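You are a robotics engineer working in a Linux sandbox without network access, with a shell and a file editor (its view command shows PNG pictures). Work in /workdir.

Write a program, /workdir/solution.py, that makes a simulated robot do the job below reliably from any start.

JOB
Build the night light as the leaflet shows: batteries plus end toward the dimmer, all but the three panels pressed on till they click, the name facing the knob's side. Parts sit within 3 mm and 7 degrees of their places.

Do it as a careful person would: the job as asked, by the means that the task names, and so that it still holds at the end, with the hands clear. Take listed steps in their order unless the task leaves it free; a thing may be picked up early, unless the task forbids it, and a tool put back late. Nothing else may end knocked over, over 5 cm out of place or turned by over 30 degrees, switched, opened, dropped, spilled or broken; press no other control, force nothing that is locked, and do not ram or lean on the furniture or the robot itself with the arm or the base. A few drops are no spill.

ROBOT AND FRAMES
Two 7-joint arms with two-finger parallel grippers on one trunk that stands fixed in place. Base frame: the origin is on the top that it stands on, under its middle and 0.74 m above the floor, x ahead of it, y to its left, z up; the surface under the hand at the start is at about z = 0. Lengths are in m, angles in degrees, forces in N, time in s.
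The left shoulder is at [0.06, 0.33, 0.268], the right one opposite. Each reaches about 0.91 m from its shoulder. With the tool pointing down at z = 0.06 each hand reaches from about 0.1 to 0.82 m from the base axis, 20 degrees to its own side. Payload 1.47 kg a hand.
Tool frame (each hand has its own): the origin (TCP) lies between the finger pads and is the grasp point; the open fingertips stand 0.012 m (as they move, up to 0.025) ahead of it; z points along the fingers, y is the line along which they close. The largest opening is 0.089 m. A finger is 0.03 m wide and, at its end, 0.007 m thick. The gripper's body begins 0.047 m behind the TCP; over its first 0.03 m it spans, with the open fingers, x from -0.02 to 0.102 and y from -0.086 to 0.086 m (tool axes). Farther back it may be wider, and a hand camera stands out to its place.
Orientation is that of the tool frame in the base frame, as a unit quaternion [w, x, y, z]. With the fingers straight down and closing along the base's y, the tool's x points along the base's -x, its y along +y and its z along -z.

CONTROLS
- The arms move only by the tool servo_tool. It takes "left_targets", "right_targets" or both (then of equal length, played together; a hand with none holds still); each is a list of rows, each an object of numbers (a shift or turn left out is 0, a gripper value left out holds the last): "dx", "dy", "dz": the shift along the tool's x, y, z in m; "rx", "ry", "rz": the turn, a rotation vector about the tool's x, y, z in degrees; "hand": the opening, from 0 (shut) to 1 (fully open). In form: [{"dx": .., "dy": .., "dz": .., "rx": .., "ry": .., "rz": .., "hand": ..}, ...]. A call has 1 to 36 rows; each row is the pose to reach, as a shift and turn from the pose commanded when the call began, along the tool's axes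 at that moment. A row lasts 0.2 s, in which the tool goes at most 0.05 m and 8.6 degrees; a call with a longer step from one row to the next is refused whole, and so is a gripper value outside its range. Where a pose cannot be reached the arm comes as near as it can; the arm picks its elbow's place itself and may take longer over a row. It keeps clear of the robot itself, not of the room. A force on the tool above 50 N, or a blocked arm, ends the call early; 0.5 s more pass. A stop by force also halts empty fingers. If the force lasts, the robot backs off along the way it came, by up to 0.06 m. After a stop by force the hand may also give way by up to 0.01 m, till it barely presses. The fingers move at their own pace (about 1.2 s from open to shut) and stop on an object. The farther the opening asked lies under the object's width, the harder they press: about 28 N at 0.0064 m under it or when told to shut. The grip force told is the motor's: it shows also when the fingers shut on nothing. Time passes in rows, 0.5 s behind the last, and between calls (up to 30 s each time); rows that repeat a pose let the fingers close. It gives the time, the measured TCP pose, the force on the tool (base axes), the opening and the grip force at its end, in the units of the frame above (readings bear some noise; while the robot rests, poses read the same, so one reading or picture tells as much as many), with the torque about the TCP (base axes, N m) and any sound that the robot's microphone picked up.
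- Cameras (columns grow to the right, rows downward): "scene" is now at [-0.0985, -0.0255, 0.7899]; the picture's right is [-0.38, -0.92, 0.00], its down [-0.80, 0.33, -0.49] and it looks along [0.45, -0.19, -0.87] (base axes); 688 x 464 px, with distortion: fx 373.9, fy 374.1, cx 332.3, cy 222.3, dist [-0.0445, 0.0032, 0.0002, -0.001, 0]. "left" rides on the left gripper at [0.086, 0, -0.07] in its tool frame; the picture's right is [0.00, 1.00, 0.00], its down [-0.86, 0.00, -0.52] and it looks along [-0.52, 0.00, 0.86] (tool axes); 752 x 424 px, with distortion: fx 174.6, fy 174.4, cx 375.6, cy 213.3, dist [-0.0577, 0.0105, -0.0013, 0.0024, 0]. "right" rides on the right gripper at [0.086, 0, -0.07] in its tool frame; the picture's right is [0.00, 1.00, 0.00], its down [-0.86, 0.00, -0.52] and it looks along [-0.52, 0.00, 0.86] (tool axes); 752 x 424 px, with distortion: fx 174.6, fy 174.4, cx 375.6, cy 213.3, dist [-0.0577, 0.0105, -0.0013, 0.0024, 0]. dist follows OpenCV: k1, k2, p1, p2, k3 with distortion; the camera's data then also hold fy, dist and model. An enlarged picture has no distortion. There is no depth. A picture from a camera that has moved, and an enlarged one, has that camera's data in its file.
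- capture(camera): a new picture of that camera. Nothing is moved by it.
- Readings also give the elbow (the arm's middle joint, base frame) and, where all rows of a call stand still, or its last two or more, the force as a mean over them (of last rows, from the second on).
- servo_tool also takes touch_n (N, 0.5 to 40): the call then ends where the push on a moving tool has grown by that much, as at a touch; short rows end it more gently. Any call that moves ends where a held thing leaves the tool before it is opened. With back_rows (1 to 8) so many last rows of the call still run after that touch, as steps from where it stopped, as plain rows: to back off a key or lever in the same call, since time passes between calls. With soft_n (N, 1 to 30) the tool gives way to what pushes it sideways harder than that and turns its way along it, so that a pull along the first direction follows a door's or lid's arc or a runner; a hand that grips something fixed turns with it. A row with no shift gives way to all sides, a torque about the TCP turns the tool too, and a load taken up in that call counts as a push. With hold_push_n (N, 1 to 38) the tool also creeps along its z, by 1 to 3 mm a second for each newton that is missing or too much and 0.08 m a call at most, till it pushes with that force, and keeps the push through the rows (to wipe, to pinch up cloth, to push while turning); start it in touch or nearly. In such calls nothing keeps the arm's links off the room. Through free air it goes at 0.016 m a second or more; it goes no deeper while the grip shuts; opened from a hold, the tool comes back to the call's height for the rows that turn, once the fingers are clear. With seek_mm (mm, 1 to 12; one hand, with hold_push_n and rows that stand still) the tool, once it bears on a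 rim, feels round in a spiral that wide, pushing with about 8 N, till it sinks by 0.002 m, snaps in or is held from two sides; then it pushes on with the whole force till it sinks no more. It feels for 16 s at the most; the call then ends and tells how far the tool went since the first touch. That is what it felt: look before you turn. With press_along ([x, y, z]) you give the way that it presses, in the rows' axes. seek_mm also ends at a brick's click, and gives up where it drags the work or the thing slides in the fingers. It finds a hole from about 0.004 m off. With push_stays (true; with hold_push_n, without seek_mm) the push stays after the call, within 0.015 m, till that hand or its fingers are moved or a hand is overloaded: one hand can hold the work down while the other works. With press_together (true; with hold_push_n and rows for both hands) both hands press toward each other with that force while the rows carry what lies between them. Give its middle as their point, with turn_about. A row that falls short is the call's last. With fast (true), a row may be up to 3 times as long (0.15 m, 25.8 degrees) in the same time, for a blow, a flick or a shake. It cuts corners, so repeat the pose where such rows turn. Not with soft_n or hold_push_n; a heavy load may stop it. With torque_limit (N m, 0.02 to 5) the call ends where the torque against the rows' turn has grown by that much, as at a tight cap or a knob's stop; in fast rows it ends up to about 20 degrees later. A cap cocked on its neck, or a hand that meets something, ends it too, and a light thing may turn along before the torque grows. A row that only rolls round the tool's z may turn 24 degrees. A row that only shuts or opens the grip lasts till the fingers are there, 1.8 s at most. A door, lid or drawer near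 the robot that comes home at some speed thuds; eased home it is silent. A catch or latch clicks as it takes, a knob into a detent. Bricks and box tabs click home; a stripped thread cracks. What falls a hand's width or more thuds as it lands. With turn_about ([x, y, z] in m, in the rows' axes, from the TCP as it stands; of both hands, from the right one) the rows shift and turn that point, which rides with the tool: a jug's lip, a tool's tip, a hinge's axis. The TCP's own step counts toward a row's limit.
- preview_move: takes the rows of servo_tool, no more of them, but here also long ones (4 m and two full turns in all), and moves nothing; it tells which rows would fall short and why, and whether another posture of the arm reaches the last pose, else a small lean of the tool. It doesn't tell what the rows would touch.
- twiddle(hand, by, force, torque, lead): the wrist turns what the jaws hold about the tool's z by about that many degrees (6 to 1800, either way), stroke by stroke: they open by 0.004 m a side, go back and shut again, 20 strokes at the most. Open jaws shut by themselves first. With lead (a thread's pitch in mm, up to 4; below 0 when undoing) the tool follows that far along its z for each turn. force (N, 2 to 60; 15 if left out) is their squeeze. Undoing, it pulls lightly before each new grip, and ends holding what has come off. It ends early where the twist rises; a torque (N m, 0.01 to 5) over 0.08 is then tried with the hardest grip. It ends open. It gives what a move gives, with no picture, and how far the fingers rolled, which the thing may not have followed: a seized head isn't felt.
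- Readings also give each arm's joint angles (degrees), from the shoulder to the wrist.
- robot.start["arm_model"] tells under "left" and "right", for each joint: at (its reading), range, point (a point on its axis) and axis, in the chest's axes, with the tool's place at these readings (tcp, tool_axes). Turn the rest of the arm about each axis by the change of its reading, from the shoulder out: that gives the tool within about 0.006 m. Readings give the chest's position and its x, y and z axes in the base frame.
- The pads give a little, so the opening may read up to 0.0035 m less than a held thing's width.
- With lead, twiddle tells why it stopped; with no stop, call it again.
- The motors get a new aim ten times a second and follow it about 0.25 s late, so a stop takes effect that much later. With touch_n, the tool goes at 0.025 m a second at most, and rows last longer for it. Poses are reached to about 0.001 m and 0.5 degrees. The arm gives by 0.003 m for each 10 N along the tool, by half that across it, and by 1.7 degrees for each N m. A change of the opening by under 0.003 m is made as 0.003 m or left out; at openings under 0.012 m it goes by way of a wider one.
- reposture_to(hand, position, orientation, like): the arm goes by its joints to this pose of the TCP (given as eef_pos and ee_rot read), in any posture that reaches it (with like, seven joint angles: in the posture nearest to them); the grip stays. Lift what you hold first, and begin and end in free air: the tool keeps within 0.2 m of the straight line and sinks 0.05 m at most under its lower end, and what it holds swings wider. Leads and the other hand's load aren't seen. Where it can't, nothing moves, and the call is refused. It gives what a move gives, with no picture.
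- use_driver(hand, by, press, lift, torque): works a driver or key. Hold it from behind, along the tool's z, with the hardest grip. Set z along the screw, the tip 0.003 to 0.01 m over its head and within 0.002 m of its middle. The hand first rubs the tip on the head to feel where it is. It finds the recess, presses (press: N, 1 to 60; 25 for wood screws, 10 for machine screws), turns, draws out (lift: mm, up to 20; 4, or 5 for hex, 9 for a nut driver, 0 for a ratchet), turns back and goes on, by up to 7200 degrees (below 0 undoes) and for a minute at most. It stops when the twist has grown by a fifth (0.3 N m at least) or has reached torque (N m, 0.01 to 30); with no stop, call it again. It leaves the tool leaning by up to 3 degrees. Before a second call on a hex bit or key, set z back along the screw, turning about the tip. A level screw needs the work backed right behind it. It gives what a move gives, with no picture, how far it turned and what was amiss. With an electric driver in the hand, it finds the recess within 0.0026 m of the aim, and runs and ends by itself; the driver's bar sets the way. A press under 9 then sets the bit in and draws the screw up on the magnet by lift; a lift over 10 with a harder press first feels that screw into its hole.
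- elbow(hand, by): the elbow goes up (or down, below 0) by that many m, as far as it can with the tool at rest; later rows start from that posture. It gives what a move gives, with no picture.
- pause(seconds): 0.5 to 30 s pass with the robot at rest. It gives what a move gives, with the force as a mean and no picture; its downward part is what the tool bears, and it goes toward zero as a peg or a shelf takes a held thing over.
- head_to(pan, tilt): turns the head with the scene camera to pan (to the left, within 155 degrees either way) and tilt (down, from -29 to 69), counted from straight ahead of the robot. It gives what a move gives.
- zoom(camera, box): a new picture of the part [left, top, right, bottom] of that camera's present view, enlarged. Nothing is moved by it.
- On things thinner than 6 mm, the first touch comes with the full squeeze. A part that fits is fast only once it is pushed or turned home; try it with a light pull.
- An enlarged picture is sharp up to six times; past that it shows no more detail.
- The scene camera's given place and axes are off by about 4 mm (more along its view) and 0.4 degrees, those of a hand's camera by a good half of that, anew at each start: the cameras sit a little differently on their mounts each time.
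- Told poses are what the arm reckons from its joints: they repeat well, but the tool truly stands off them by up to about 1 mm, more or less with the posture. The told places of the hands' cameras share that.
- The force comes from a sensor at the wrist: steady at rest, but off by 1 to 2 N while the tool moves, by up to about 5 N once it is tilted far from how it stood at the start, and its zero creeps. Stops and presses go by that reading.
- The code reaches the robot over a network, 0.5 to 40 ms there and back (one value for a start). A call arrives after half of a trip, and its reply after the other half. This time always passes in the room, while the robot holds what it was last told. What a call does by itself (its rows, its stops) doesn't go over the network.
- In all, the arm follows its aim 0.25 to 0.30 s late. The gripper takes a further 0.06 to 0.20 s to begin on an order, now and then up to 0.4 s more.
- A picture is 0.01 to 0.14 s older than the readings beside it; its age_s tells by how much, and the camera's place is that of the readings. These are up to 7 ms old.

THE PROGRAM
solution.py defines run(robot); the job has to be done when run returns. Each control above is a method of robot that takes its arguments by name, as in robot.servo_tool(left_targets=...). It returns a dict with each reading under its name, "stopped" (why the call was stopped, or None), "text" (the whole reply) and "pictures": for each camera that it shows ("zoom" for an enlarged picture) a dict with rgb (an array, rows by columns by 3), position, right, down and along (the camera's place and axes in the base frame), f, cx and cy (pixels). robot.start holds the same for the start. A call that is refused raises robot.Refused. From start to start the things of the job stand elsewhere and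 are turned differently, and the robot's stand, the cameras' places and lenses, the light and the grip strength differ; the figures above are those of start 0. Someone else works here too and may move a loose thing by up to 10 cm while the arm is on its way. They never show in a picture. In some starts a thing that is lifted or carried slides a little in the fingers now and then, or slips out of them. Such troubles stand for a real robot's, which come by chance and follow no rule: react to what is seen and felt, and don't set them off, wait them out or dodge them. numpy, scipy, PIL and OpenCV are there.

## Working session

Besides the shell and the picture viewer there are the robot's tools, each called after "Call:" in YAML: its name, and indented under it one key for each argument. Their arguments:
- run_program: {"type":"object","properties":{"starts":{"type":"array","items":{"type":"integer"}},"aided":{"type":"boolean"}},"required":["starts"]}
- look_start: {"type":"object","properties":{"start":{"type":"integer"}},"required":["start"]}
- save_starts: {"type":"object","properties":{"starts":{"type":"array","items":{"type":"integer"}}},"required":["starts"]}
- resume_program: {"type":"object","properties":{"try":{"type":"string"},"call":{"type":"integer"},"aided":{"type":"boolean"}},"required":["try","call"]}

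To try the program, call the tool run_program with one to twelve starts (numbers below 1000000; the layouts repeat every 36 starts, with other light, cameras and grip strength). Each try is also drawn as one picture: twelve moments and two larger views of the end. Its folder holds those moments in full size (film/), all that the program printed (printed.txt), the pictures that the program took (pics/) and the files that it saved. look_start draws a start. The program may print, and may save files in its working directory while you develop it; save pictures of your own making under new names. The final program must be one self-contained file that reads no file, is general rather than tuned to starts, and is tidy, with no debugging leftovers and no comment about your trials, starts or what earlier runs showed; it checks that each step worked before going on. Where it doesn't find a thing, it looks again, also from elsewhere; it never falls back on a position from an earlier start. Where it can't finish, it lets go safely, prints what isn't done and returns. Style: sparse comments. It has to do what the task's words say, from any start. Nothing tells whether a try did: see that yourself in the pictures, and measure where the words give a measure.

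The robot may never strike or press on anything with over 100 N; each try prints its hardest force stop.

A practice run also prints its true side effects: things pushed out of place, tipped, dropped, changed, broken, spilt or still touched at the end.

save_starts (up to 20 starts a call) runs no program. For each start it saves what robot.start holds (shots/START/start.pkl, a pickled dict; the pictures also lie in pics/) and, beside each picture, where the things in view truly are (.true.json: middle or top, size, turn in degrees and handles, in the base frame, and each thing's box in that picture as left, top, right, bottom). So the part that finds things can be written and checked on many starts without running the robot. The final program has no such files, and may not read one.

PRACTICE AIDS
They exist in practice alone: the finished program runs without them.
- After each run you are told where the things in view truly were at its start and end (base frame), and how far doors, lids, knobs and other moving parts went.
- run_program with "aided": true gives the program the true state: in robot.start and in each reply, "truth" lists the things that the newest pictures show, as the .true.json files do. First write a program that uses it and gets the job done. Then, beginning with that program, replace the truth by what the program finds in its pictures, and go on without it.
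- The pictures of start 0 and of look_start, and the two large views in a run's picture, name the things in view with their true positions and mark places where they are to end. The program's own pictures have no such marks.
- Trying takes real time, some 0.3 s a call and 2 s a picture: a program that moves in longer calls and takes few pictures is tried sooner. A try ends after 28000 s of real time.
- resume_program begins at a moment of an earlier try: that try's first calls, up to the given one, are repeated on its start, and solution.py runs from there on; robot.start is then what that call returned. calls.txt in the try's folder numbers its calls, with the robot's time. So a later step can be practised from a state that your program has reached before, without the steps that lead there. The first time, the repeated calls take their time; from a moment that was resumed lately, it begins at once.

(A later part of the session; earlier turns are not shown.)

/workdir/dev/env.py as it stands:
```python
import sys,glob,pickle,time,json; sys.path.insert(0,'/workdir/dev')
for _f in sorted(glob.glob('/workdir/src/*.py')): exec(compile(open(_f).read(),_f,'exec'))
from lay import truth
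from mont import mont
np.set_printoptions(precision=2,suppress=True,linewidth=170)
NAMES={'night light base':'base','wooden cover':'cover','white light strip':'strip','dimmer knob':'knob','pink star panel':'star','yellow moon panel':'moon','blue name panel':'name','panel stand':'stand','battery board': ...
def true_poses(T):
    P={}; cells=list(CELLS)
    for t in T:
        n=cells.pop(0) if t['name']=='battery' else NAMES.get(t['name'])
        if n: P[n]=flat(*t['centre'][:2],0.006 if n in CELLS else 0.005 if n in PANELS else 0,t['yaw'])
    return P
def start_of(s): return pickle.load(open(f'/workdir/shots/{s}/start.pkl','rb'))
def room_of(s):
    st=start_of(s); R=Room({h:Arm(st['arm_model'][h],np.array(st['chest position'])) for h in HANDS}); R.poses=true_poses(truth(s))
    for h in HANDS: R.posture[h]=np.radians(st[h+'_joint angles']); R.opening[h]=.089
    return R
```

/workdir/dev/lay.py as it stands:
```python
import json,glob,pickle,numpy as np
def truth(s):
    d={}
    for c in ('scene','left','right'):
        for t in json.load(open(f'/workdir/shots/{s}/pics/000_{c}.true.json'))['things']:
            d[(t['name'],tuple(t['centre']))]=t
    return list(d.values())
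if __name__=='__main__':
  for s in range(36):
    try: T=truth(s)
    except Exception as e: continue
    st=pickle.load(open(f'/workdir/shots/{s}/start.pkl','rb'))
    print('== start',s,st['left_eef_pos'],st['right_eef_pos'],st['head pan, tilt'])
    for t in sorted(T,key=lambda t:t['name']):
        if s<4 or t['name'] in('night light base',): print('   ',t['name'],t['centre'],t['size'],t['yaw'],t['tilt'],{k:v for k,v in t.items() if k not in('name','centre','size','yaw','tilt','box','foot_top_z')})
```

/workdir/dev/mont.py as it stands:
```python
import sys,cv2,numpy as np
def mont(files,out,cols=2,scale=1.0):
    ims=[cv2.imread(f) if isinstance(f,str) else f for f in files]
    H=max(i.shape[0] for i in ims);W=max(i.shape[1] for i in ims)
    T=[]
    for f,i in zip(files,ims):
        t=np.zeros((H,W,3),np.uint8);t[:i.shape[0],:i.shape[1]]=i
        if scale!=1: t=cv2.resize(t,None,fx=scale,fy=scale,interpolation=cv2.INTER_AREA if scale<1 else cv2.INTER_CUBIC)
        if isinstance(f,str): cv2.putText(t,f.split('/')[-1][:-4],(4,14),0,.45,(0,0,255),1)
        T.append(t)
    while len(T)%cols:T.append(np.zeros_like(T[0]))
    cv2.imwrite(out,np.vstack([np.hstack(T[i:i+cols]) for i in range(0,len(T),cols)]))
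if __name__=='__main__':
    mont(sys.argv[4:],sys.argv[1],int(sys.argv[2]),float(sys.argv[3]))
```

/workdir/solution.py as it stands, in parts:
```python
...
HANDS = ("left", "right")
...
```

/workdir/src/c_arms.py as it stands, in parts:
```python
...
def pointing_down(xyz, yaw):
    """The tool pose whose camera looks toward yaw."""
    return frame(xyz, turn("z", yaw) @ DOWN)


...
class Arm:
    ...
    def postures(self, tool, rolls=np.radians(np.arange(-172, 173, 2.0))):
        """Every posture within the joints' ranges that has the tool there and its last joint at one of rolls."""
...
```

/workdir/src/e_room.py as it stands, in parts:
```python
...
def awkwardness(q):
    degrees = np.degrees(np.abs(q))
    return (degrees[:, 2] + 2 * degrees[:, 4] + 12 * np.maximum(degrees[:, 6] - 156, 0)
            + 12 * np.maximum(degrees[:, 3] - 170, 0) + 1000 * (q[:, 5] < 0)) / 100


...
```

View /workdir/start0/pics/000_scene.png

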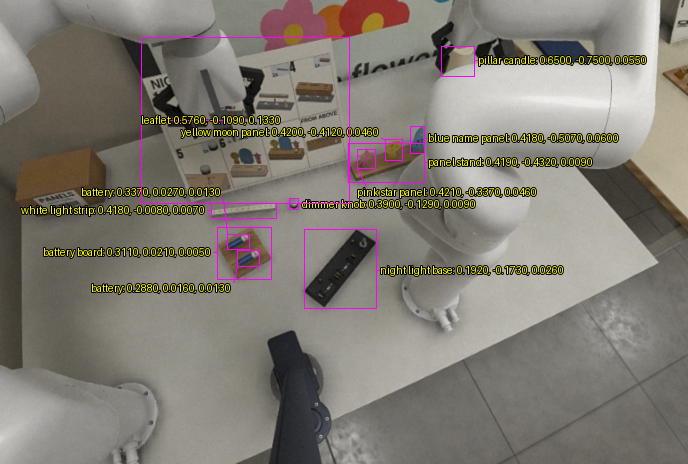

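View /workdir/pics/lay0.png

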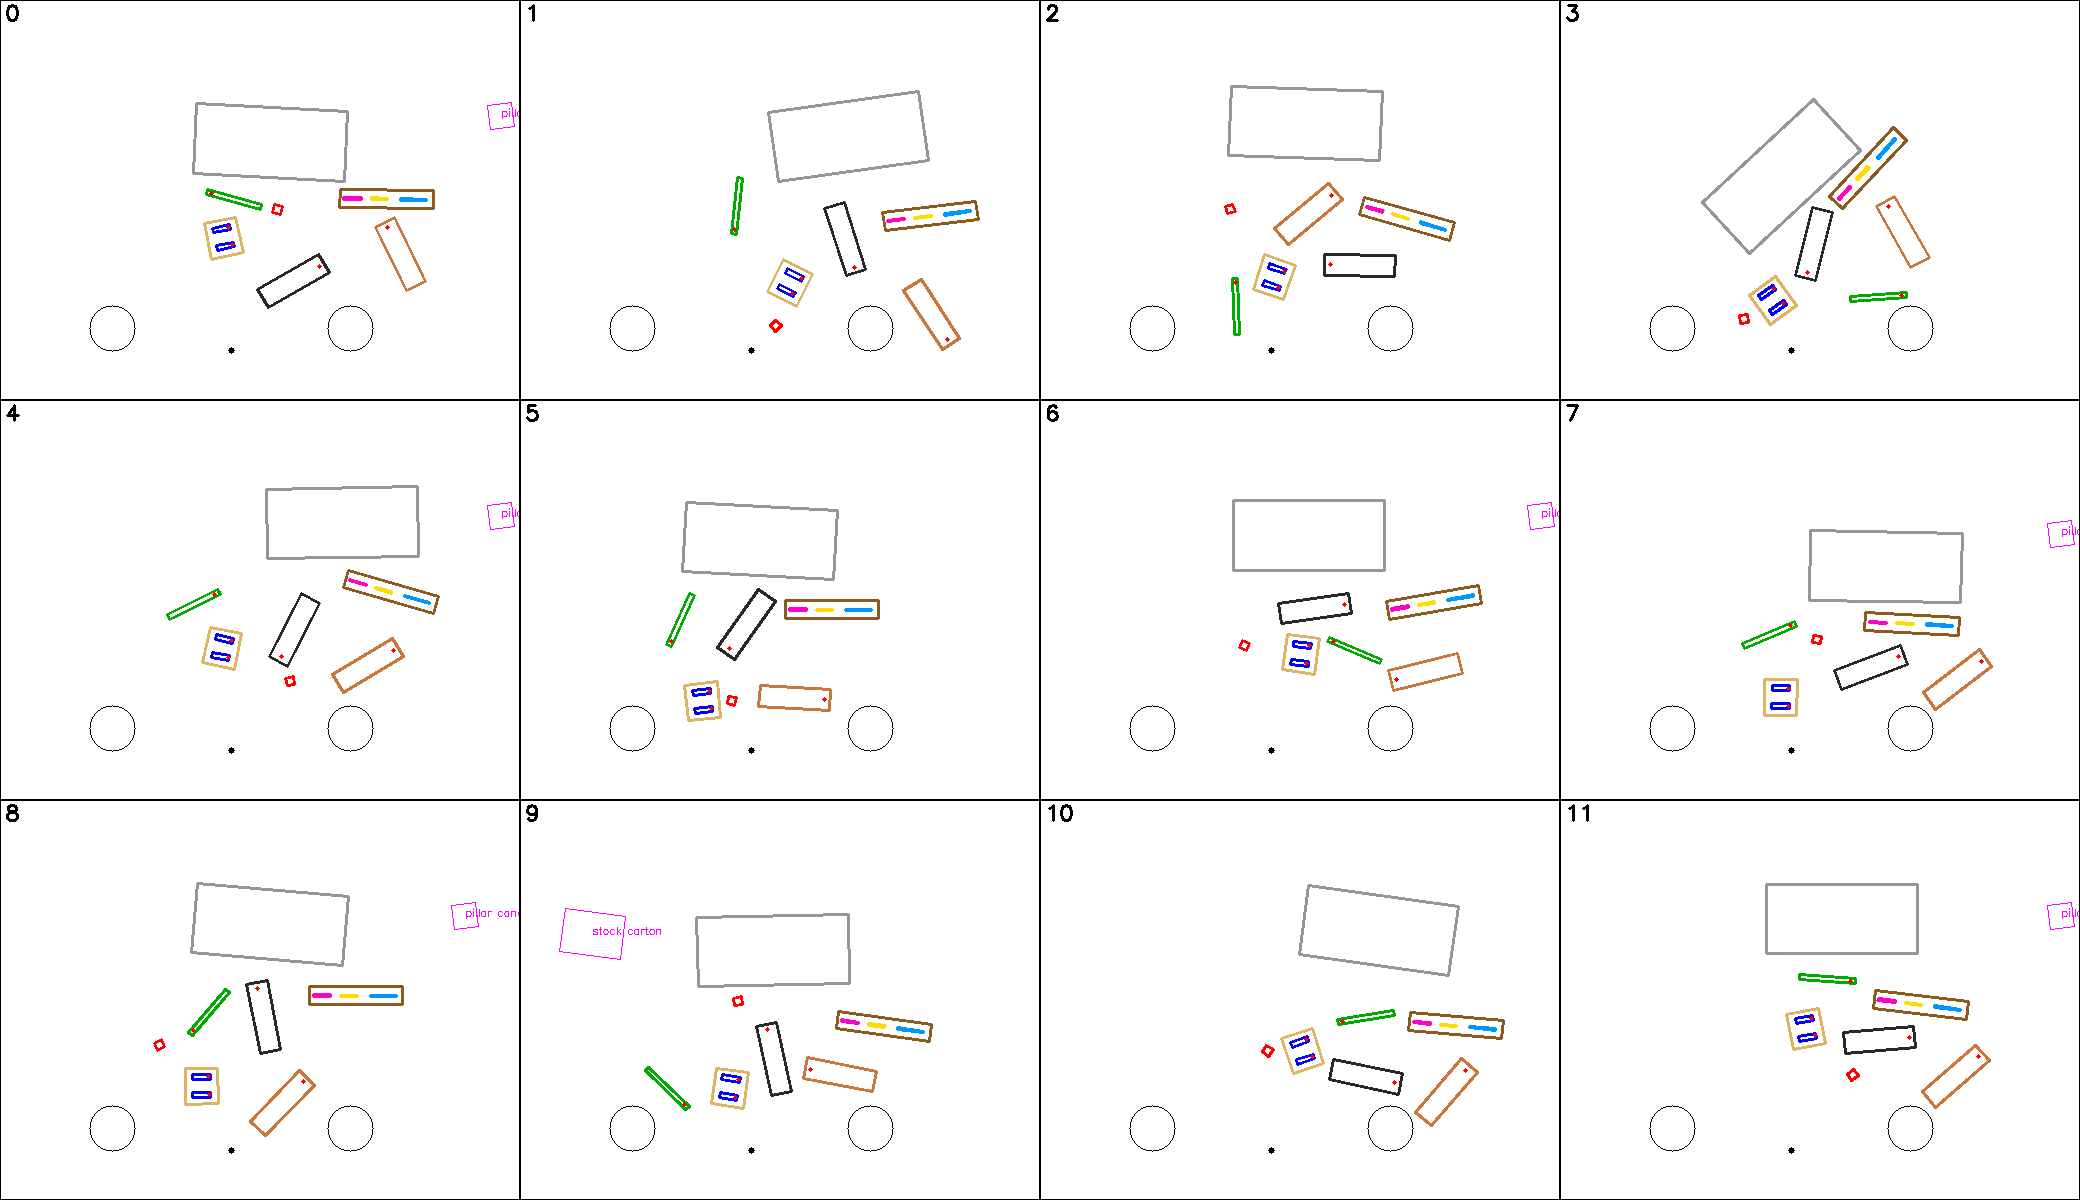

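```bash
cd /workdir/dev; cat > t1.py <<'E'
from env import *
R=room_of(1)
for h in HANDS: print(np.degrees(R.arms[h].range).T)
A=R.arms['right']
for r in (.13,.15,.17,.19,.21,.23,.25,.28):
  for z in (.04,.08,.14):
    line=f'r {r} z {z}: '
    for yaw in (0,90,-90,45):
        T=pointing_down((.06+r,-.33,z),yaw)
        q=A.postures(T)
        if not len(q): line+=' none |'; continue
        c=awkwardness(q); i=c.argmin()
        line+=f' {np.degrees(q[i]).round().astype(int)} c{c[i]:.1f}|'
    print(line)
E
python3 t1.py; python3 feas.py
```

```text
[[-175. -116. -175.   -3. -175.  -95. -175.]
 [ 175.  118.  175.  181.  175.  178.  175.]]
[[-175. -116. -175.   -3. -175.  -95. -175.]
 [ 175.  118.  175.  181.  175.  178.  175.]]
r 0.13 z 0.04:  [ 63 -21 -46 170 147 -29  48] c13.4| [ 63 -21 -46 170 147 -29 -42] c13.4| [ 63 -21 -46 170 147 -29 138] c13.4| [ -62  -21   45  170 -148  -29  -92] c13.4|
r 0.13 z 0.08:  [ -68  -38   45  170 -142  -46  -58] c13.3| [ -68  -38   45  170 -142  -46 -148] c13.3| [ -68  -38   45  170 -142  -46   32] c13.3| [ 69 -39 -46 170 142 -46  14] c13.3|
r 0.13 z 0.14:  [ -57 -114   44  176   45  117  126] c2.1| [ -57 -114   44  176   45  117   36] c2.1| [ -57 -114   44  176   45  117 -144] c2.1| [ -56 -113   43  176   44  116   82] c2.1|
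r 0.15 z 0.04:  [ -85  -32   64  170 -128  -38  -70] c13.2| [ 85 -32 -64 170 129 -38 -20] c13.2| [ -85  -32   64  170 -128  -38   20] c13.2| [ 85 -33 -64 170 128 -38  26] c13.2|
r 0.15 z 0.08:  [ -88  -54   60  170 -125  -60  -78] c13.1| [ 88 -54 -60 170 126 -60 -12] c13.1| [ -88  -54   60  170 -125  -60   12] c13.1| [ 89 -56 -60 170 125 -61  34] c13.1|
r 0.15 z 0.14:  [  25  -84  -26  178  -26   85 -156] c1.8| [ 16 -81 -18 179 -18  82 106] c1.6| [ 16 -81 -18 179 -18  82 -74] c1.6| [-15 -81  17 179  17  81 120] c1.6|
r 0.17 z 0.04:  [ 99 -58 -77 170 108 -61  88] c13.0| [ 99 -58 -77 170 108 -61  -2] c13.0| [ -99  -59   77  170 -108  -61    2] c13.0| [ -98  -56   77  170 -109  -59 -132] c13.0|
r 0.17 z 0.08:  [ -49 -103   69  179   69  104  132] c3.1| [ -49 -103   69  179   69  104   42] c3.1| [ -49 -103   69  179   69  104 -138] c3.1| [ -48 -101   68  179   68  101   88] c3.1|
r 0.17 z 0.14:  [  26  -75  -28  176  -28   78 -156] c1.6| [  0 -69   0 178   0  72  90] c0.9| [  0 -69   0 178   0  72 -90] c0.9| [  1 -69  -1 178  -1  72 136] c0.9|
r 0.19 z 0.04:  [  43  -64  -71  179  -70   64 -138] c3.2| [ 43 -64 -71 179 -70  64 132] c3.2| [ 43 -64 -71 179 -70  64 -48] c3.2| [-42 -61  69 179  69  61  94] c3.2|
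r 0.19 z 0.08:  [  33  -63  -48  179  -48   64 -148] c2.5| [ 33 -63 -48 179 -48  64 122] c2.5| [ 33 -63 -48 179 -48  64 -58] c2.5| [-32 -62  47 179  47  63 104] c2.5|
r 0.19 z 0.14:  [  27  -67  -30  174  -28   72 -156] c1.3| [  0 -61   0 175   0  66  90] c0.6| [  0 -61   0 175   0  66 -90] c0.6| [  1 -61  -1 175  -1  66 136] c0.6|
r 0.21 z 0.04:  [  25  -34  -40  179  -39   35 -156] c2.2| [ 23 -33 -37 179 -36  34 112] c2.2| [ 23 -33 -37 179 -36  34 -68] c2.2| [ 22 -33 -35 179 -34  33 156] c2.1|
r 0.21 z 0.08:  [  26  -48  -37  177  -36   51 -156] c1.9| [  0 -43   0 179   0  44  90] c1.0| [  0 -43   0 179   0  44 -90] c1.0| [  1 -43  -2 179  -1  44 136] c1.1|
r 0.21 z 0.14:  [  29  -60  -31  171  -29   68 -156] c1.0| [  0 -53   0 172   0  61  90] c0.3| [  0 -53   0 172   0  61 -90] c0.3| [  1 -53  -1 172  -1  61 136] c0.3|
r 0.23 z 0.04:  [  30  -28  -43  175  -37   32 -156] c1.8| [  0 -24   0 177   0  27  90] c0.8| [  0 -24   0 177   0  27 -90] c0.8| [  1 -24  -2 177  -2  27 136] c0.9|
r 0.23 z 0.08:  [  30  -41  -39  173  -35   47 -156] c1.5| [  0 -35   0 175   0  40  90] c0.6| [  0 -35   0 175   0  40 -90] c0.6| [  1 -35  -2 175  -1  40 136] c0.6|
r 0.23 z 0.14:  [  31  -53  -33  168  -29   64 -156] c0.9| [  0 -46   0 169   0  57  90] c0.0| [  0 -46   0 169   0  57 -90] c0.0| [  1 -46  -1 169  -1  57 136] c0.0|
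r 0.25 z 0.04:  [  37  -24  -47  171  -36   30 -156] c1.3| [  0 -19   0 173   0  26  90] c0.4| [  0 -19   0 173   0  26 -90] c0.4| [  2 -19  -2 173  -1  26 136] c0.4|
r 0.25 z 0.08:  [  34  -36  -42  170  -34   44 -156] c1.1| [  0 -29   0 171   0  38  90] c0.2| [  0 -29   0 171   0  38 -90] c0.2| [  1 -29  -2 171  -1  38 136] c0.2|
r 0.25 z 0.14:  [  34  -47  -36  165  -30   60 -156] c0.9| [  0 -40   0 166   0  54  90] c0.0| [  0 -40   0 166   0  54 -90] c0.0| [  1 -40  -2 166  -1  54 136] c0.0|
r 0.28 z 0.04:  [  49  -19  -58  166  -34   29 -156] c1.3| [  0 -12   0 167   0  25  90] c0.0| [  0 -12   0 167   0  25 -90] c0.0| [  3 -12  -3 167  -1  25 136] c0.1|
r 0.28 z 0.08:  [  42  -29  -48  164  -33   41 -156] c1.1| [  0 -22   0 166   0  36  90] c0.0| [  0 -22   0 166   0  36 -90] c0.0| [  2 -22  -2 166  -1  36 136] c0.0|
r 0.28 z 0.14:  [  40  -40  -40  160  -30   57 -156] c1.0| [  0 -32   0 161   0  51  90] c0.0| [  0 -32   0 161   0  51 -90] c0.0| [  2 -32  -2 161  -1  51 136] c0.0|
 0 start 171 153 [(0, 1), (0, 1)] | fi:l 28 se:l 28 st:l 29 co:!![('l', -1000, 39), ('r', 24, -1000)] kn:l 26 st:r 11 na:r  9 mo:r 11  1.0s
 1 start 166 145 [(0, 1), (0, 1)] | fi:l 28 se:r 28 st:r 29 co:!![('l', -1000, 39), ('r', -1000, 39)] kn:!![('l', -6, 36), ('r', -6, -1000)] st:r 11 na:r  9 mo:r 11  1.0s
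 2 start 167 128 [(0, 1), (0, 1)] | fi:l 28 se:l 28 st:l 29 co:l 24 kn:r 26 st:l 11 na:r  9 mo:!![('l', -1000, 17), ('r', 11, -1000)]  1.2s
 3 start  37 170 [(0, 1), (0, 1)] | fi:!![('l', -12, 29), ('r', -12, 29)] se:l 28 st:l 21 co:l 24 kn:r 26 st:r 11 na:r  9 mo:r 11  1.0s
 4 start 175 170 [(0, 1), (0, 1)] | fi:l 28 se:l 28 st:l 29 co:!![('l', -1000, 39), ('r', -1000, 39)] kn:l 26 st:r 11 na:r  9 mo:r 11  1.0s
 5 start 166 126 [(0, 1), (0, 1)] | fi:r 28 se:l 28 st:l 29 co:l 24 kn:r 23 st:l 11 na:r  9 mo:l 11  1.1s
 6 start 174 169 [(0, 1), (0, 1)] | fi:r 28 se:r 28 st:l 29 co:!![('l', -1000, 39), ('r', -1000, 39)] kn:r 26 st:r 11 na:r  9 mo:r 11  1.1s
 7 start  56 106 [(0, 1), (0, 1)] | fi:!![('l', -5, 29), ('r', -5, 26)] se:l 28 st:l 29 co:!![('l', -1000, 39), ('r', -1000, -1000)] kn:l 26 st:r 11 na:r  9 mo:r 11  0.9s
 8 start 174 115 [(0, 1), (0, 1)] | fi:r 28 se:r 28 st:l 29 co:l 24 kn:l 26 st:r 11 na:r  9 mo:r 11  1.1s
 9 start 107 165 [(0, 1), (0, 1)] | fi:l 28 se:l 28 st:r 29 co:l 24 kn:l 26 st:r 11 na:r  9 mo:r 11  1.1s
10 start 173 171 [(0, 1), (0, 1)] | fi:l 28 se:l 28 st:l 29 co:!![('l', -1000, 39), ('r', -1000, -1000)] kn:!![('l', 26, -7), ('r', 26, -1000)] st:!![('l', -1000, 14), ('r', 11, -1000)] na:r  9 mo:r 11  0.9s
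11 start 175 167 [(0, 1), (0, 1)] | fi:l 28 se:l 28 st:l 29 co:!![('l', -1000, 35), ('r', -1000, 35)] kn:l 26 st:l 11 na:r  9 mo:r 11  1.1s
12 start 134 155 [(0, 1), (0, 1)] | fi:r 28 se:l 28 st:l 29 co:l 24 kn:!![('l', -1000, 1), ('r', 26, -1000)] st:l 11 na:r  9 mo:r 11  0.9s
13 start 100 173 [(0, 1), (0, 1)] | fi:l 15 se:l 28 st:l 29 co:r 24 kn:!![('l', 4, 36), ('r', -1000, 36)] st:l 11 na:l  9 mo:l 11  1.1s
14 start  99  99 [(0, 1), (0, 1)] | fi:r 28 se:r  8 st:r 29 co:l  8 kn:r 26 st:l 11 na:r  9 mo:l 11  1.1s
15 start 178 155 [(0, 1), (0, 1)] | fi:r 28 se:l 28 st:r 29 co:l 24 kn:l 26 st:r 11 na:r  9 mo:r 11  1.1s
16 start  55 148 [(0, 1), (0, 1)] | fi:l 28 se:l 28 st:r 29 co:l 12 kn:r 26 st:l 11 na:r  9 mo:r 11  1.0s
17 start   3  78 [(0, 1), (0, 2)] | fi:l 28 se:l 28 st:r 29 co:!![('l', -1000, 39), ('r', -1000, 39)] kn:l 26 st:r 11 na:r  9 mo:r 11  1.2s
18 start  63  73 [(0, 1), (0, 1)] | fi:r 28 se:l 28 st:r 29 co:l 11 kn:r 26 st:r 11 na:r  9 mo:r 11  1.1s
19 start 143  85 [(0, 1), (0, 1)] | fi:r 28 se:l 28 st:!![('l', -1000, 29), ('r', -1000, 29)] co:l 24 kn:r 26 st:l 11 na:r  9 mo:r 11  1.0s
20 start 104 168 [(0, 1), (0, 1)] | fi:l 28 se:l 28 st:l 29 co:r 24 kn:l 26 st:r 11 na:r  9 mo:r 11  1.1s
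21 start 174 131 [(0, 1), (0, 1)] | fi:r 28 se:r 28 st:r 29 co:!![('l', -1000, 39), ('r', -1000, 39)] kn:r 26 st:r 11 na:r  9 mo:r 11  1.1s
22 start 169 164 [(0, 1), (0, 1)] | fi:r 28 se:r 28 st:r 29 co:!![('l', -1000, 39), ('r', -1000, 39)] kn:r 26 st:l 11 na:r  9 mo:l 11  1.0s
23 start -72 156 [(2, 1), (3, 3)] | fi:l 14 se:l 28 st:!![('l', -1000, 29), ('r', -2, 29)] co:r 24 kn:l 26 st:r 11 na:r  9 mo:l 11  2.8s
24 start 119 130 [(0, 1), (0, 1)] | fi:l 28 se:l 28 st:r 29 co:!![('l', -1000, 39), ('r', -1000, 39)] kn:r 26 st:r 11 na:r  9 mo:r 11  1.1s
25 start 166 121 [(0, 1), (0, 1)] | fi:r 28 se:r 28 st:l 29 co:l 24 kn:l 26 st:r 11 na:r  9 mo:r 11  1.2s
26 start 154  98 [(0, 1), (0, 1)] | fi:r 28 se:r 28 st:r 29 co:r 24 kn:r 26 st:r 11 na:r  9 mo:l 11  1.1s
27 start  92 163 [(0, 2), (0, 1)] | fi:r 28 se:r 28 st:l 29 co:l 24 kn:!![('l', -1000, 36), ('r', -2, 36)] st:r 11 na:r  9 mo:l 11  1.1s
28 start 117 171 [(0, 1), (0, 1)] | fi:r 28 se:l 28 st:l 29 co:l 24 kn:r 26 st:r 11 na:r  9 mo:r 11  1.1s
29 start 178  69 [(0, 1), (0, 1)] | fi:l 28 se:l 28 st:r 29 co:!![('l', -1000, 39), ('r', -1000, 39)] kn:r 26 st:r 11 na:r  9 mo:r 11  1.0s
30 start 125 125 [(0, 1), (0, 1)] | fi:!![('l', 3, 29), ('r', 3, 29)] se:r 28 st:l 29 co:l 24 kn:l 26 st:r 11 na:r  9 mo:r 11  1.1s
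31 start 127 127 [(0, 1), (0, 1)] | fi:r 28 se:r 28 st:r 29 co:l 24 kn:r 26 st:r 11 na:r  9 mo:r 11  1.1s
32 start 160 169 [(0, 1), (0, 1)] | fi:l 28 se:r 28 st:r 29 co:r 24 kn:l 26 st:l 11 na:r  9 mo:l 11  1.1s
33 start 134 148 [(0, 1), (0, 1)] | fi:l 26 se:l 28 st:l 29 co:l 24 kn:l 26 st:l 11 na:r  9 mo:l 11  1.1s
34 start 152 146 [(0, 1), (0, 1)] | fi:r 28 se:r 28 st:r 25 co:l 24 kn:r 26 st:l 11 na:r  9 mo:l 11  1.1s
35 start 101  48 [(0, 1), (0, 1)] | fi:r 28 se:l 28 st:r 29 co:l 24 kn:l 26 st:r 11 na:r  9 mo:r 11  1.2s
```

```bash
cd /workdir; ls pics runs/006_start27 runs/013_start27 | head -150 | tr '\n' ' '; python3 dev/mont.py pics/m.png 4 0.62 $(for s in 1 3 5 7 10 13 14 17 19 23 29 35; do echo shots/$s/pics/000_scene.png; done)
```

```text
pics: lay0.png lay1.png lay2.png m.png m2.png  runs/006_start27: base0.pkl base0.png base0_0.pkl base0_0.png base0_1.pkl base0_1.png base0_2.pkl base0_2.png base1.pkl base1.png base10.pkl base10.png base2.pkl base2.png base3.pkl base3.png base4.pkl base4.png base5.pkl base5.png base5_0.pkl base5_0.png base5_1.pkl base5_1.png base5_2.pkl base5_2.png base6.pkl base6.png base6_0.pkl base6_0.png base6_1.pkl base6_1.png base6_2.pkl base6_2.png base7.pkl base7.png base7_0.pkl base7_0.png base7_1.pkl base7_1.png base7_2.pkl base7_2.png base8.pkl base8.png base9.pkl base9.png bat0.pkl bat0.png bat1.pkl bat1.png bat2.pkl bat2.png bat3.pkl bat3.png blue1.pkl blue1.png blue2.pkl blue2.png blue3.pkl blue3.png calls.txt cover0.pkl cover0.png cover1.pkl cover1.png cover2.pkl cover2.png cover3.pkl cover3.png film film.png knob0.pkl knob0.png knob1.pkl knob1.png knob2.pkl knob2.png pics pink1.pkl pink1.png pink2.pkl pink2.png pink3.pkl pink3.png printed.txt solution.py stand0.pkl stand0.png stand1.pkl stand1.png stand2.pkl stand2.png stand3.pkl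 stand3.png strip0.pkl strip0.png strip1.pkl strip1.png strip2.pkl strip2.png strip3.pkl strip3.png yell1.pkl yell1.png yell2.pkl yell2.png yell3.pkl yell3.png  runs/013_start27: b0.pkl b0.png b1.pkl b1.png b2.pkl b2.png b3.pkl b3.png b4.pkl b4.png b5.pkl b5.png b6.pkl b6.png b7.pkl b7.png b8.pkl b8.png calls.txt film film.png pics printed.txt solution.py 
```

View /workdir/pics/m.png

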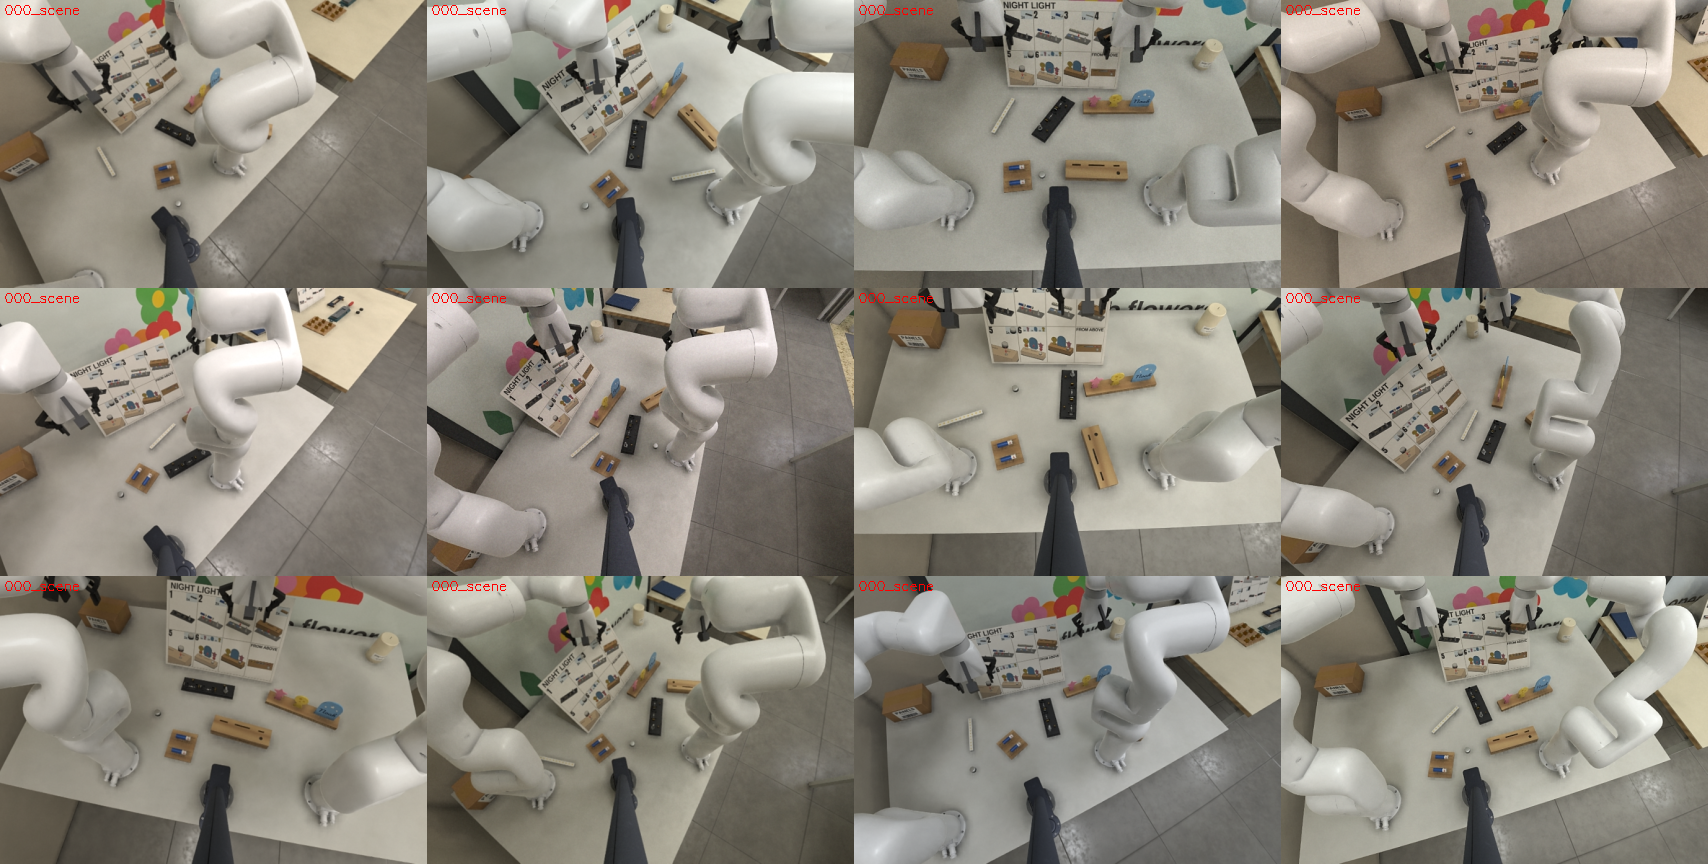

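```bash
cd /workdir; python3 dev/mont.py pics/m.png 3 0.8 runs/006_start27/knob[012].png runs/013_start27/b[456].png runs/006_start27/base{5_2,6_2,7_2}.png
```

```text
(no output)
```

View /workdir/pics/m.png

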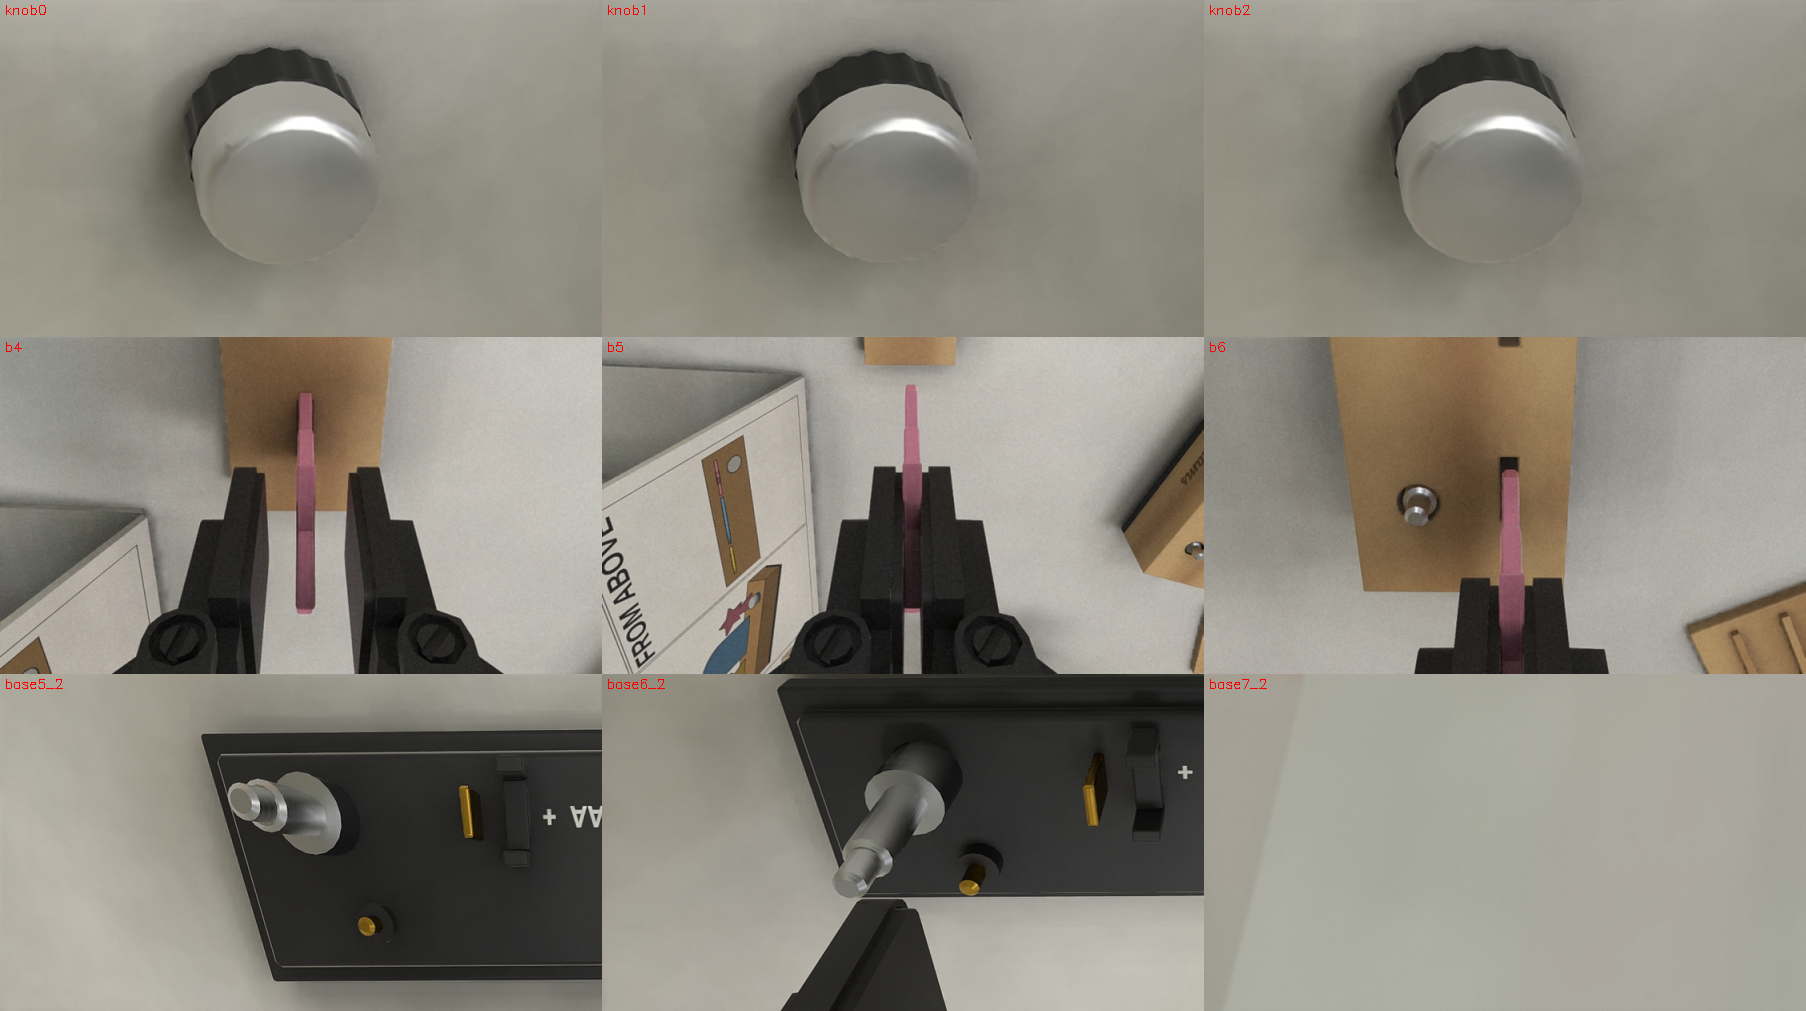

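```bash
cd /workdir; python3 - <<'E'
import pickle,numpy as np
for n in ('base5','base5_0','base5_1','base5_2'):
    p=pickle.load(open(f'runs/006_start27/{n}.pkl','rb')); print(n,{k:v for k,v in p.items() if k not in('rgb','tcp')})
p=pickle.load(open('runs/013_start27/b4.pkl','rb')); print(p['reading'])
import json
print(json.load(open('shots/9/pics/000_scene.true.json'))['things'][-3:])
import sys; sys.path.insert(0,'dev')
from lay import truth
for s in range(36):
    print(s,[(t['name'][:12],t['centre'],t['size'],t['yaw']) for t in truth(s) if t['name'] in('stock carton','pillar candle')])
E
cat runs/013_start27/printed.txt | cut -c1-220 | head -60
```

```text
base5 {'position': array([ 0.246 , -0.0633,  0.1799]), 'right': array([-0.2272, -0.9738, -0.0081]), 'down': array([-0.8337,  0.1901,  0.5185]), 'along': array([-0.5034,  0.1245, -0.855 ]), 'f': 350.6, 'cx': 373.7, 'cy': 443.8, 'age_s': 0.03, 'hand': 'left'}
base5_0 {'position': array([ 0.2459, -0.0633,  0.1799]), 'right': array([-0.2271, -0.9738, -0.0081]), 'down': array([-0.8337,  0.1901,  0.5185]), 'along': array([-0.5034,  0.1244, -0.855 ]), 'f': 685.3, 'cx': -7.0, 'cy': 662.9, 'age_s': 0.027, 'hand': 'left'}
base5_1 {'position': array([ 0.2459, -0.0633,  0.1799]), 'right': array([-0.2271, -0.9738, -0.0081]), 'down': array([-0.8337,  0.1901,  0.5185]), 'along': array([-0.5034,  0.1245, -0.8551]), 'f': 710.0, 'cx': 374.2, 'cy': 675.7, 'age_s': 0.034, 'hand': 'left'}
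base5_2 {'position': array([ 0.2459, -0.0633,  0.1799]), 'right': array([-0.2271, -0.9738, -0.0081]), 'down': array([-0.8337,  0.1901,  0.5184]), 'along': array([-0.5034,  0.1245, -0.8551]), 'f': 668.9, 'cx': 744.8, 'cy': 653.6, 'age_s': 0.041, 'hand': 'left'}
{'stopped': None, 'time': 199.4, 'left_eef_pos': [0.2797, 0.1703, 0.1194], 'left_ee_rot': [-0.001, 0.985, -0.174, 0.001], 'left_ft_force': [-0.3, -0.1, -0.2], 'left_moment': [0.04, -0.04, 0.01], 'left_opening': 0.0, 'left_grip_force': 23.0, 'left_joint angles': [34.8, -31.1, 1.4, 164.7, 0.9, 46.4, 15.4], 'left_elbow': [-0.028, 0.39, 0.546], 'right_eef_pos': [0.4637, -0.131, 0.0806], 'right_ee_rot': [0.0, 0.743, -0.669, -0.002], 'right_ft_force': [0.4, 0.2, -0.2], 'right_moment': [-0.03, 0.06, 0.01], 'right_opening': 0.02, 'right_grip_force': 0.0, 'right_joint angles': [18.9, 9.8, 7.2, 132.0, -1.6, 38.4, 111.3], 'right_elbow': [0.1541, -0.2911, 0.5481], "right joints allow a turn about the tool's z of": [60.0, -330.0], 'chest position': [-0.0, -0.0001, 0.268], 'chest axes': [[1.0, 0.0, 0.0], [0.0, 1.0, 0.0], [0.0, 0.0, 1.0]], 'head pan, tilt': [5.0, 63.3], 'truth': [{'name': 'night light base', 'centre': [0.244, -0.066, 0.026], 'size': [0.196, 0.058, 0.052], 'yaw': 77.0, 'tilt': 0, 'foot_top_z': [0.0, 0.052]}, {'name': 'yellow moon panel', 'centre': [0.471, -0.206, 0.046], 'size': [0.046, 0.004, 0.082], 'yaw': -84.0, 'tilt': 0, 'foot_top_z': [0.005, 0.087]}, {'name': 'blue name panel', 'centre': [0.48, -0.3, 0.06], 'size': [0.072, 0.004, 0.11], 'yaw': -84.0, 'tilt': 0, 'foot_top_z': [0.005, 0.115]}, {'name': 'pink star panel', 'centre': [0.464, -0.131, 0.046], 'size': [0.048, 0.004, 0.081], 'yaw': -84.0, 'tilt': 0, 'foot_top_z': [0.005, 0.086]}, {'name': 'battery', 'centre': [0.255, -0.066, 0.024], 'size': [0.049, 0.014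, 0.015], 'yaw': 77.0, 'tilt': 9, 'foot_top_z': [0.016, 0.032]}, {'name': 'battery', 'centre': [0.241, -0.127, 0.024], 'size': [0.049, 0.014, 0.015], 'yaw': 77.0, 'tilt': 7, 'foot_top_z': [0.016, 0.032]}, {'name': 'white light strip', 'centre': [0.231, -0.063, 0.024], 'size': [0.156, 0.014, 0.014], 'yaw': 77.0, 'tilt': 0, 'foot_top_z': [0.017, 0.031]}, {'name': 'wooden cover', 'centre': [0.244, -0.066, 0.026], 'size': [0.196, 0.058, 0.036], 'yaw': 77.0, 'tilt': 0, 'foot_top_z': [0.008, 0.044]}, {'name': 'dimmer knob', 'centre': [0.188, 0.361, 0.009], 'size': [0.022, 0.022, 0.017], 'yaw': 169.0, 'tilt': 0, 'foot_top_z': [0.0, 0.017]}, {'name': 'panel stand', 'centre': [0.473, -0.225, 0.009], 'size': [0.26, 0.05, 0.017], 'yaw': -84.0, 'tilt': 0, 'foot_top_z': [0.0, 0.017]}, {'name': 'battery board', 'centre': [0.139, 0.128, 0.005], 'size': [0.09, 0.1, 0.009], 'yaw': -76.0, 'tilt': 0, 'foot_top_z': [0.0, 0.009]}, {'name': 'leaflet', 'centre': [0.605, 0.138, 0.133], 'size': [0.42, 0.193, 0.265], 'yaw': -87.0, 'tilt': 0, 'foot_top_z': [0.0, 0.265]}]}
[{'name': 'panel stand', 'centre': [0.343, -0.369, 0.009], 'size': [0.26, 0.05, 0.017], 'yaw': -98.0, 'tilt': 0, 'foot_top_z': [0.0, 0.017], 'box': [404, 171, 508, 194]}, {'name': 'battery board', 'centre': [0.172, 0.06, 0.005], 'size': [0.09, 0.1, 0.009], 'yaw': -98.0, 'tilt': 0, 'foot_top_z': [0.0, 0.009], 'box': [270, 243, 312, 286]}, {'name': 'stock carton', 'centre': [0.6, 0.44, 0.04], 'size': [0.17, 0.12, 0.08], 'yaw': -97.0, 'tilt': 0, 'foot_top_z': [0.0, 0.08], 'box': [96, 95, 182, 150]}]
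0 [('pillar candl', [0.65, -0.75, 0.055], [0.068, 0.068, 0.11], -83.0)]
1 []
2 []
3 []
4 [('pillar candl', [0.65, -0.75, 0.055], [0.068, 0.068, 0.11], -83.0)]
5 []
6 [('pillar candl', [0.65, -0.75, 0.055], [0.068, 0.068, 0.11], -83.0)]
7 [('pillar candl', [0.6, -0.75, 0.055], [0.068, 0.068, 0.11], -83.0)]
8 [('pillar candl', [0.65, -0.65, 0.055], [0.068, 0.068, 0.11], -83.0)]
9 [('stock carton', [0.6, 0.44, 0.04], [0.17, 0.12, 0.08], -97.0)]
10 []
11 [('pillar candl', [0.65, -0.75, 0.055], [0.068, 0.068, 0.11], -83.0)]
12 []
13 []
14 []
15 [('stock carton', [0.65, 0.39, 0.04], [0.17, 0.12, 0.08], -97.0)]
16 []
17 [('pillar candl', [0.919, -0.283, 0.055], [0.068, 0.068, 0.11], -38.0)]
18 [('stock carton', [0.55, 0.49, 0.04], [0.17, 0.12, 0.08], -97.0)]
19 [('stock carton', [0.65, 0.59, 0.04], [0.17, 0.12, 0.08], -97.0)]
20 [('pillar candl', [0.65, -0.75, 0.055], [0.068, 0.068, 0.11], -83.0)]
21 [('pillar candl', [0.65, -0.75, 0.055], [0.068, 0.068, 0.11], -83.0)]
22 []
23 []
24 [('pillar candl', [0.65, -0.75, 0.055], [0.068, 0.068, 0.11], -83.0)]
25 []
26 []
27 [('stock carton', [0.65, 0.59, 0.04], [0.17, 0.12, 0.08], -97.0)]
28 []
29 [('pillar candl', [0.65, -0.75, 0.055], [0.068, 0.068, 0.11], -83.0)]
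30 []
31 []
32 []
33 [('pillar candl', [0.55, -0.6, 0.055], [0.068, 0.068, 0.11], -83.0)]
34 []
35 [('pillar candl', [0.65, -0.65, 0.055], [0.068, 0.068, 0.11], -83.0)]
grip t=158.9 r [ 384.7 -236.2  199.6] F [0.4, -0.4, -0.3] M [0.04, 0.06, 0.01] op 0.02  
grip t=160.3 l [250.  120.1 200. ] F [-0.1, 0.0, -0.5] M [0.02, -0.01, 0.01] op 0.036  
REFUSED it found no way there; nothing moved
[43.7, -36.9, 3.8, 154.0, 2.6, 62.7, 122.5]
 t=163.5 l [207.1 288.   80.9] F [-0.2, 0.0, -0.1] M [0.02, -0.02, 0.0] op 0.036  ['left hand out of reach, approached as far as the arm can: row 13 (row 13: joint 2, 4 at its end (1 is at the shoulder); short by 0.007 m
[63.4, -115.7, -70.1, 181.2, -69.3, 115.4, 45.6]
grip t=164.9 l [207.1 289.4  80.7] F [-0.3, -0.2, 0.0] M [0.05, -0.04, 0.01] op 0.0  
 t=166.7 l [188.8 361.8 151. ] F [-0.2, -0.1, -0.5] M [0.03, -0.02, 0.0] op 0.0  
 t=170.6 l [270.1  -1.6  85.1] F [-0.4, -0.2, -0.8] M [0.06, -0.04, 0.0] op 0.0  
z84.0 t=171.6 l [270.   -2.   84.2] F [-0.1, 0.0, -0.1] M [0.01, 0.0, 0.0] op 0.0  
z82.5 t=172.6 l [270.   -1.9  82.1] F [-0.5, -0.5, 0.0] M [0.1, -0.06, 0.0] op 0.0  
z81.0 t=173.5 l [270.1  -2.3  81.4] F [-0.8, -0.2, -0.2] M [0.04, -0.11, 0.0] op 0.0  
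z79.5 t=174.4 l [270.2  -2.1  79.1] F [-0.1, -0.5, -0.1] M [0.09, -0.01, 0.01] op 0.0  
z78.0 t=175.4 l [270.1  -1.9  78.1] F [0.2, -0.4, -0.3] M [0.07, 0.04, 0.01] op 0.0  
z76.5 t=176.3 l [270.1  -1.9  77.2] F [-0.3, -0.3, 0.0] M [0.06, -0.03, 0.0] op 0.0  
z75.0 t=177.2 l [270.3  -2.2  76.9] F [-1.3, 1.6, 4.8] M [0.09, 0.01, 0.01] op 0.0  
 t=178.0 l [270.3  -2.2  76.9] F [-0.2, -0.1, 0.3] M [0.03, -0.04, 0.01] op 0.0  
grip t=179.1 l [270.2  -2.2  76.8] F [-0.2, -0.1, -0.1] M [0.03, -0.02, 0.0] op 0.03  
 t=179.9 l [269.8  -1.3  95.3] F [-0.6, 0.0, -0.6] M [0.03, -0.08, 0.01] op 0.03  
grip t=181.2 l [270.   -1.7  95.6] F [-0.1, -0.1, -0.4] M [0.03, 0.0, 0.01] op 0.0  
touch t=183.1 l [270.1  -2.1  81.5] F [0.0, -0.3, -0.3] M [0.06, 0.0, 0.01] op 0.0  
push8.0 [-0.78  1.15 -4.15] t=184.1 l [269.8  -0.7  77.7] F [-0.2, -0.1, -0.5] M [0.04, -0.03, 0.01] op 0.0  
push15.0 [ -2.28   3.42 -11.9 ] t=185.2 l [269.6  -0.4  76.6] F [-2.5, 3.1, 14.4] M [0.11, 0.01, 0.02] op 0.0  
push22.0 [ -3.62   5.32 -15.7 ] t=186.1 l [269.5  -0.3  76.5] F [-1.5, 1.7, 19.1] M [0.09, 0.03, 0.03] op 0.0  
push29.0 [ -4.92   7.21 -20.65] t=187.1 l [269.3  -0.2  76.5] F [-0.4, 3.0, 27.6] M [0.09, -0.03, -0.01] op 0.0  
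push36.0 [ -5.81   9.2  -24.85] t=188.0 l [269.3   0.   76.4] F [-3.2, 2.9, 35.2] M [0.15, 0.0, 0.04] op 0.0  
push43.0 [ -7.34  11.07 -28.75] t=189.0 l [269.2   0.1  76.4] F [-1.1, 3.6, 41.7] M [0.07, -0.01, -0.01] op 0.0  
unload t=190.7 l [270.1  -1.7  81.8] F [-0.1, -0.1, -0.6] M [0.04, -0.02, 0.01] op 0.0  
up60 t=191.6 l [270.5  -2.3 142.2] F [0.2, -0.2, -0.3] M [0.04, 0.03, 0.02] op 0.0  
 t=199.4 r [ 463.7 -131.    80.6] F [0.4, 0.2, -0.2] M [-0.03, 0.06, 0.01] op 0.02  
grip t=200.8 r [ 463.7 -130.9   80.5] F [0.5, 0.3, 0.1] M [-0.05, 0.06, 0.01] op 0.004  
 t=202.1 r [ 463.2 -131.1  200.3] F [0.1, -0.2, -0.1] M [0.04, 0.0, 0.01] op 0.004  
 t=205.2 r [246.   -0.3 125.6] F [0.2, -0.2, 0.2] M [0.02, 0.01, 0.0] op 0.004  
z123 t=206.2 r [245.8  -0.5 123. ] F [0.6, -0.1, 0.1] M [0.0, 0.07, 0.01] op 0.004  
z121 t=207.1 r [246.   -0.6 120.8] F [0.4, 0.3, 0.1] M [-0.06, 0.05, 0.01] op 0.004  
z119 t=208.0 r [245.7  -0.5 119. ] F [0.4, 0.3, 0.5] M [0.0, 0.03, 0.01] op 0.004  
z117 t=209.0 r [246.1  -0.1 118.6] F [0.7, -0.1, 3.5] M [-0.08, 0.08, 0.0] op 0.004  
z115 t=209.9 r [246.4  -0.1 115.3] F [0.8, 0.7, -0.1] M [0.03, -0.01, 0.01] op 0.004  
z113 t=210.9 r [246.3  -0.  112.8] F [0.4, -0.1, -0.1] M [0.05, -0.01, 0.01] op 0.004  
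z111 t=211.8 r [246.4  -0.3 110.9] F [0.4, 1.2, 0.4] M [0.16, 0.07, 0.0] op 0.004  
z109 t=212.7 r [246.4  -0.2 108.9] F [0.6, 0.8, 0.1] M [0.09, -0.01, 0.01] op 0.004  
z107 t=213.7 r [246.4  -0.1 107.7] F [0.6, -0.4, 2.3] M [0.04, 0.01, 0.01] op 0.004  
z105 t=214.6 r [246.6   0.1 107.7] F [-0.8, -2.1, 7.8] M [-0.07, 0.05, 0.02] op 0.004  
```

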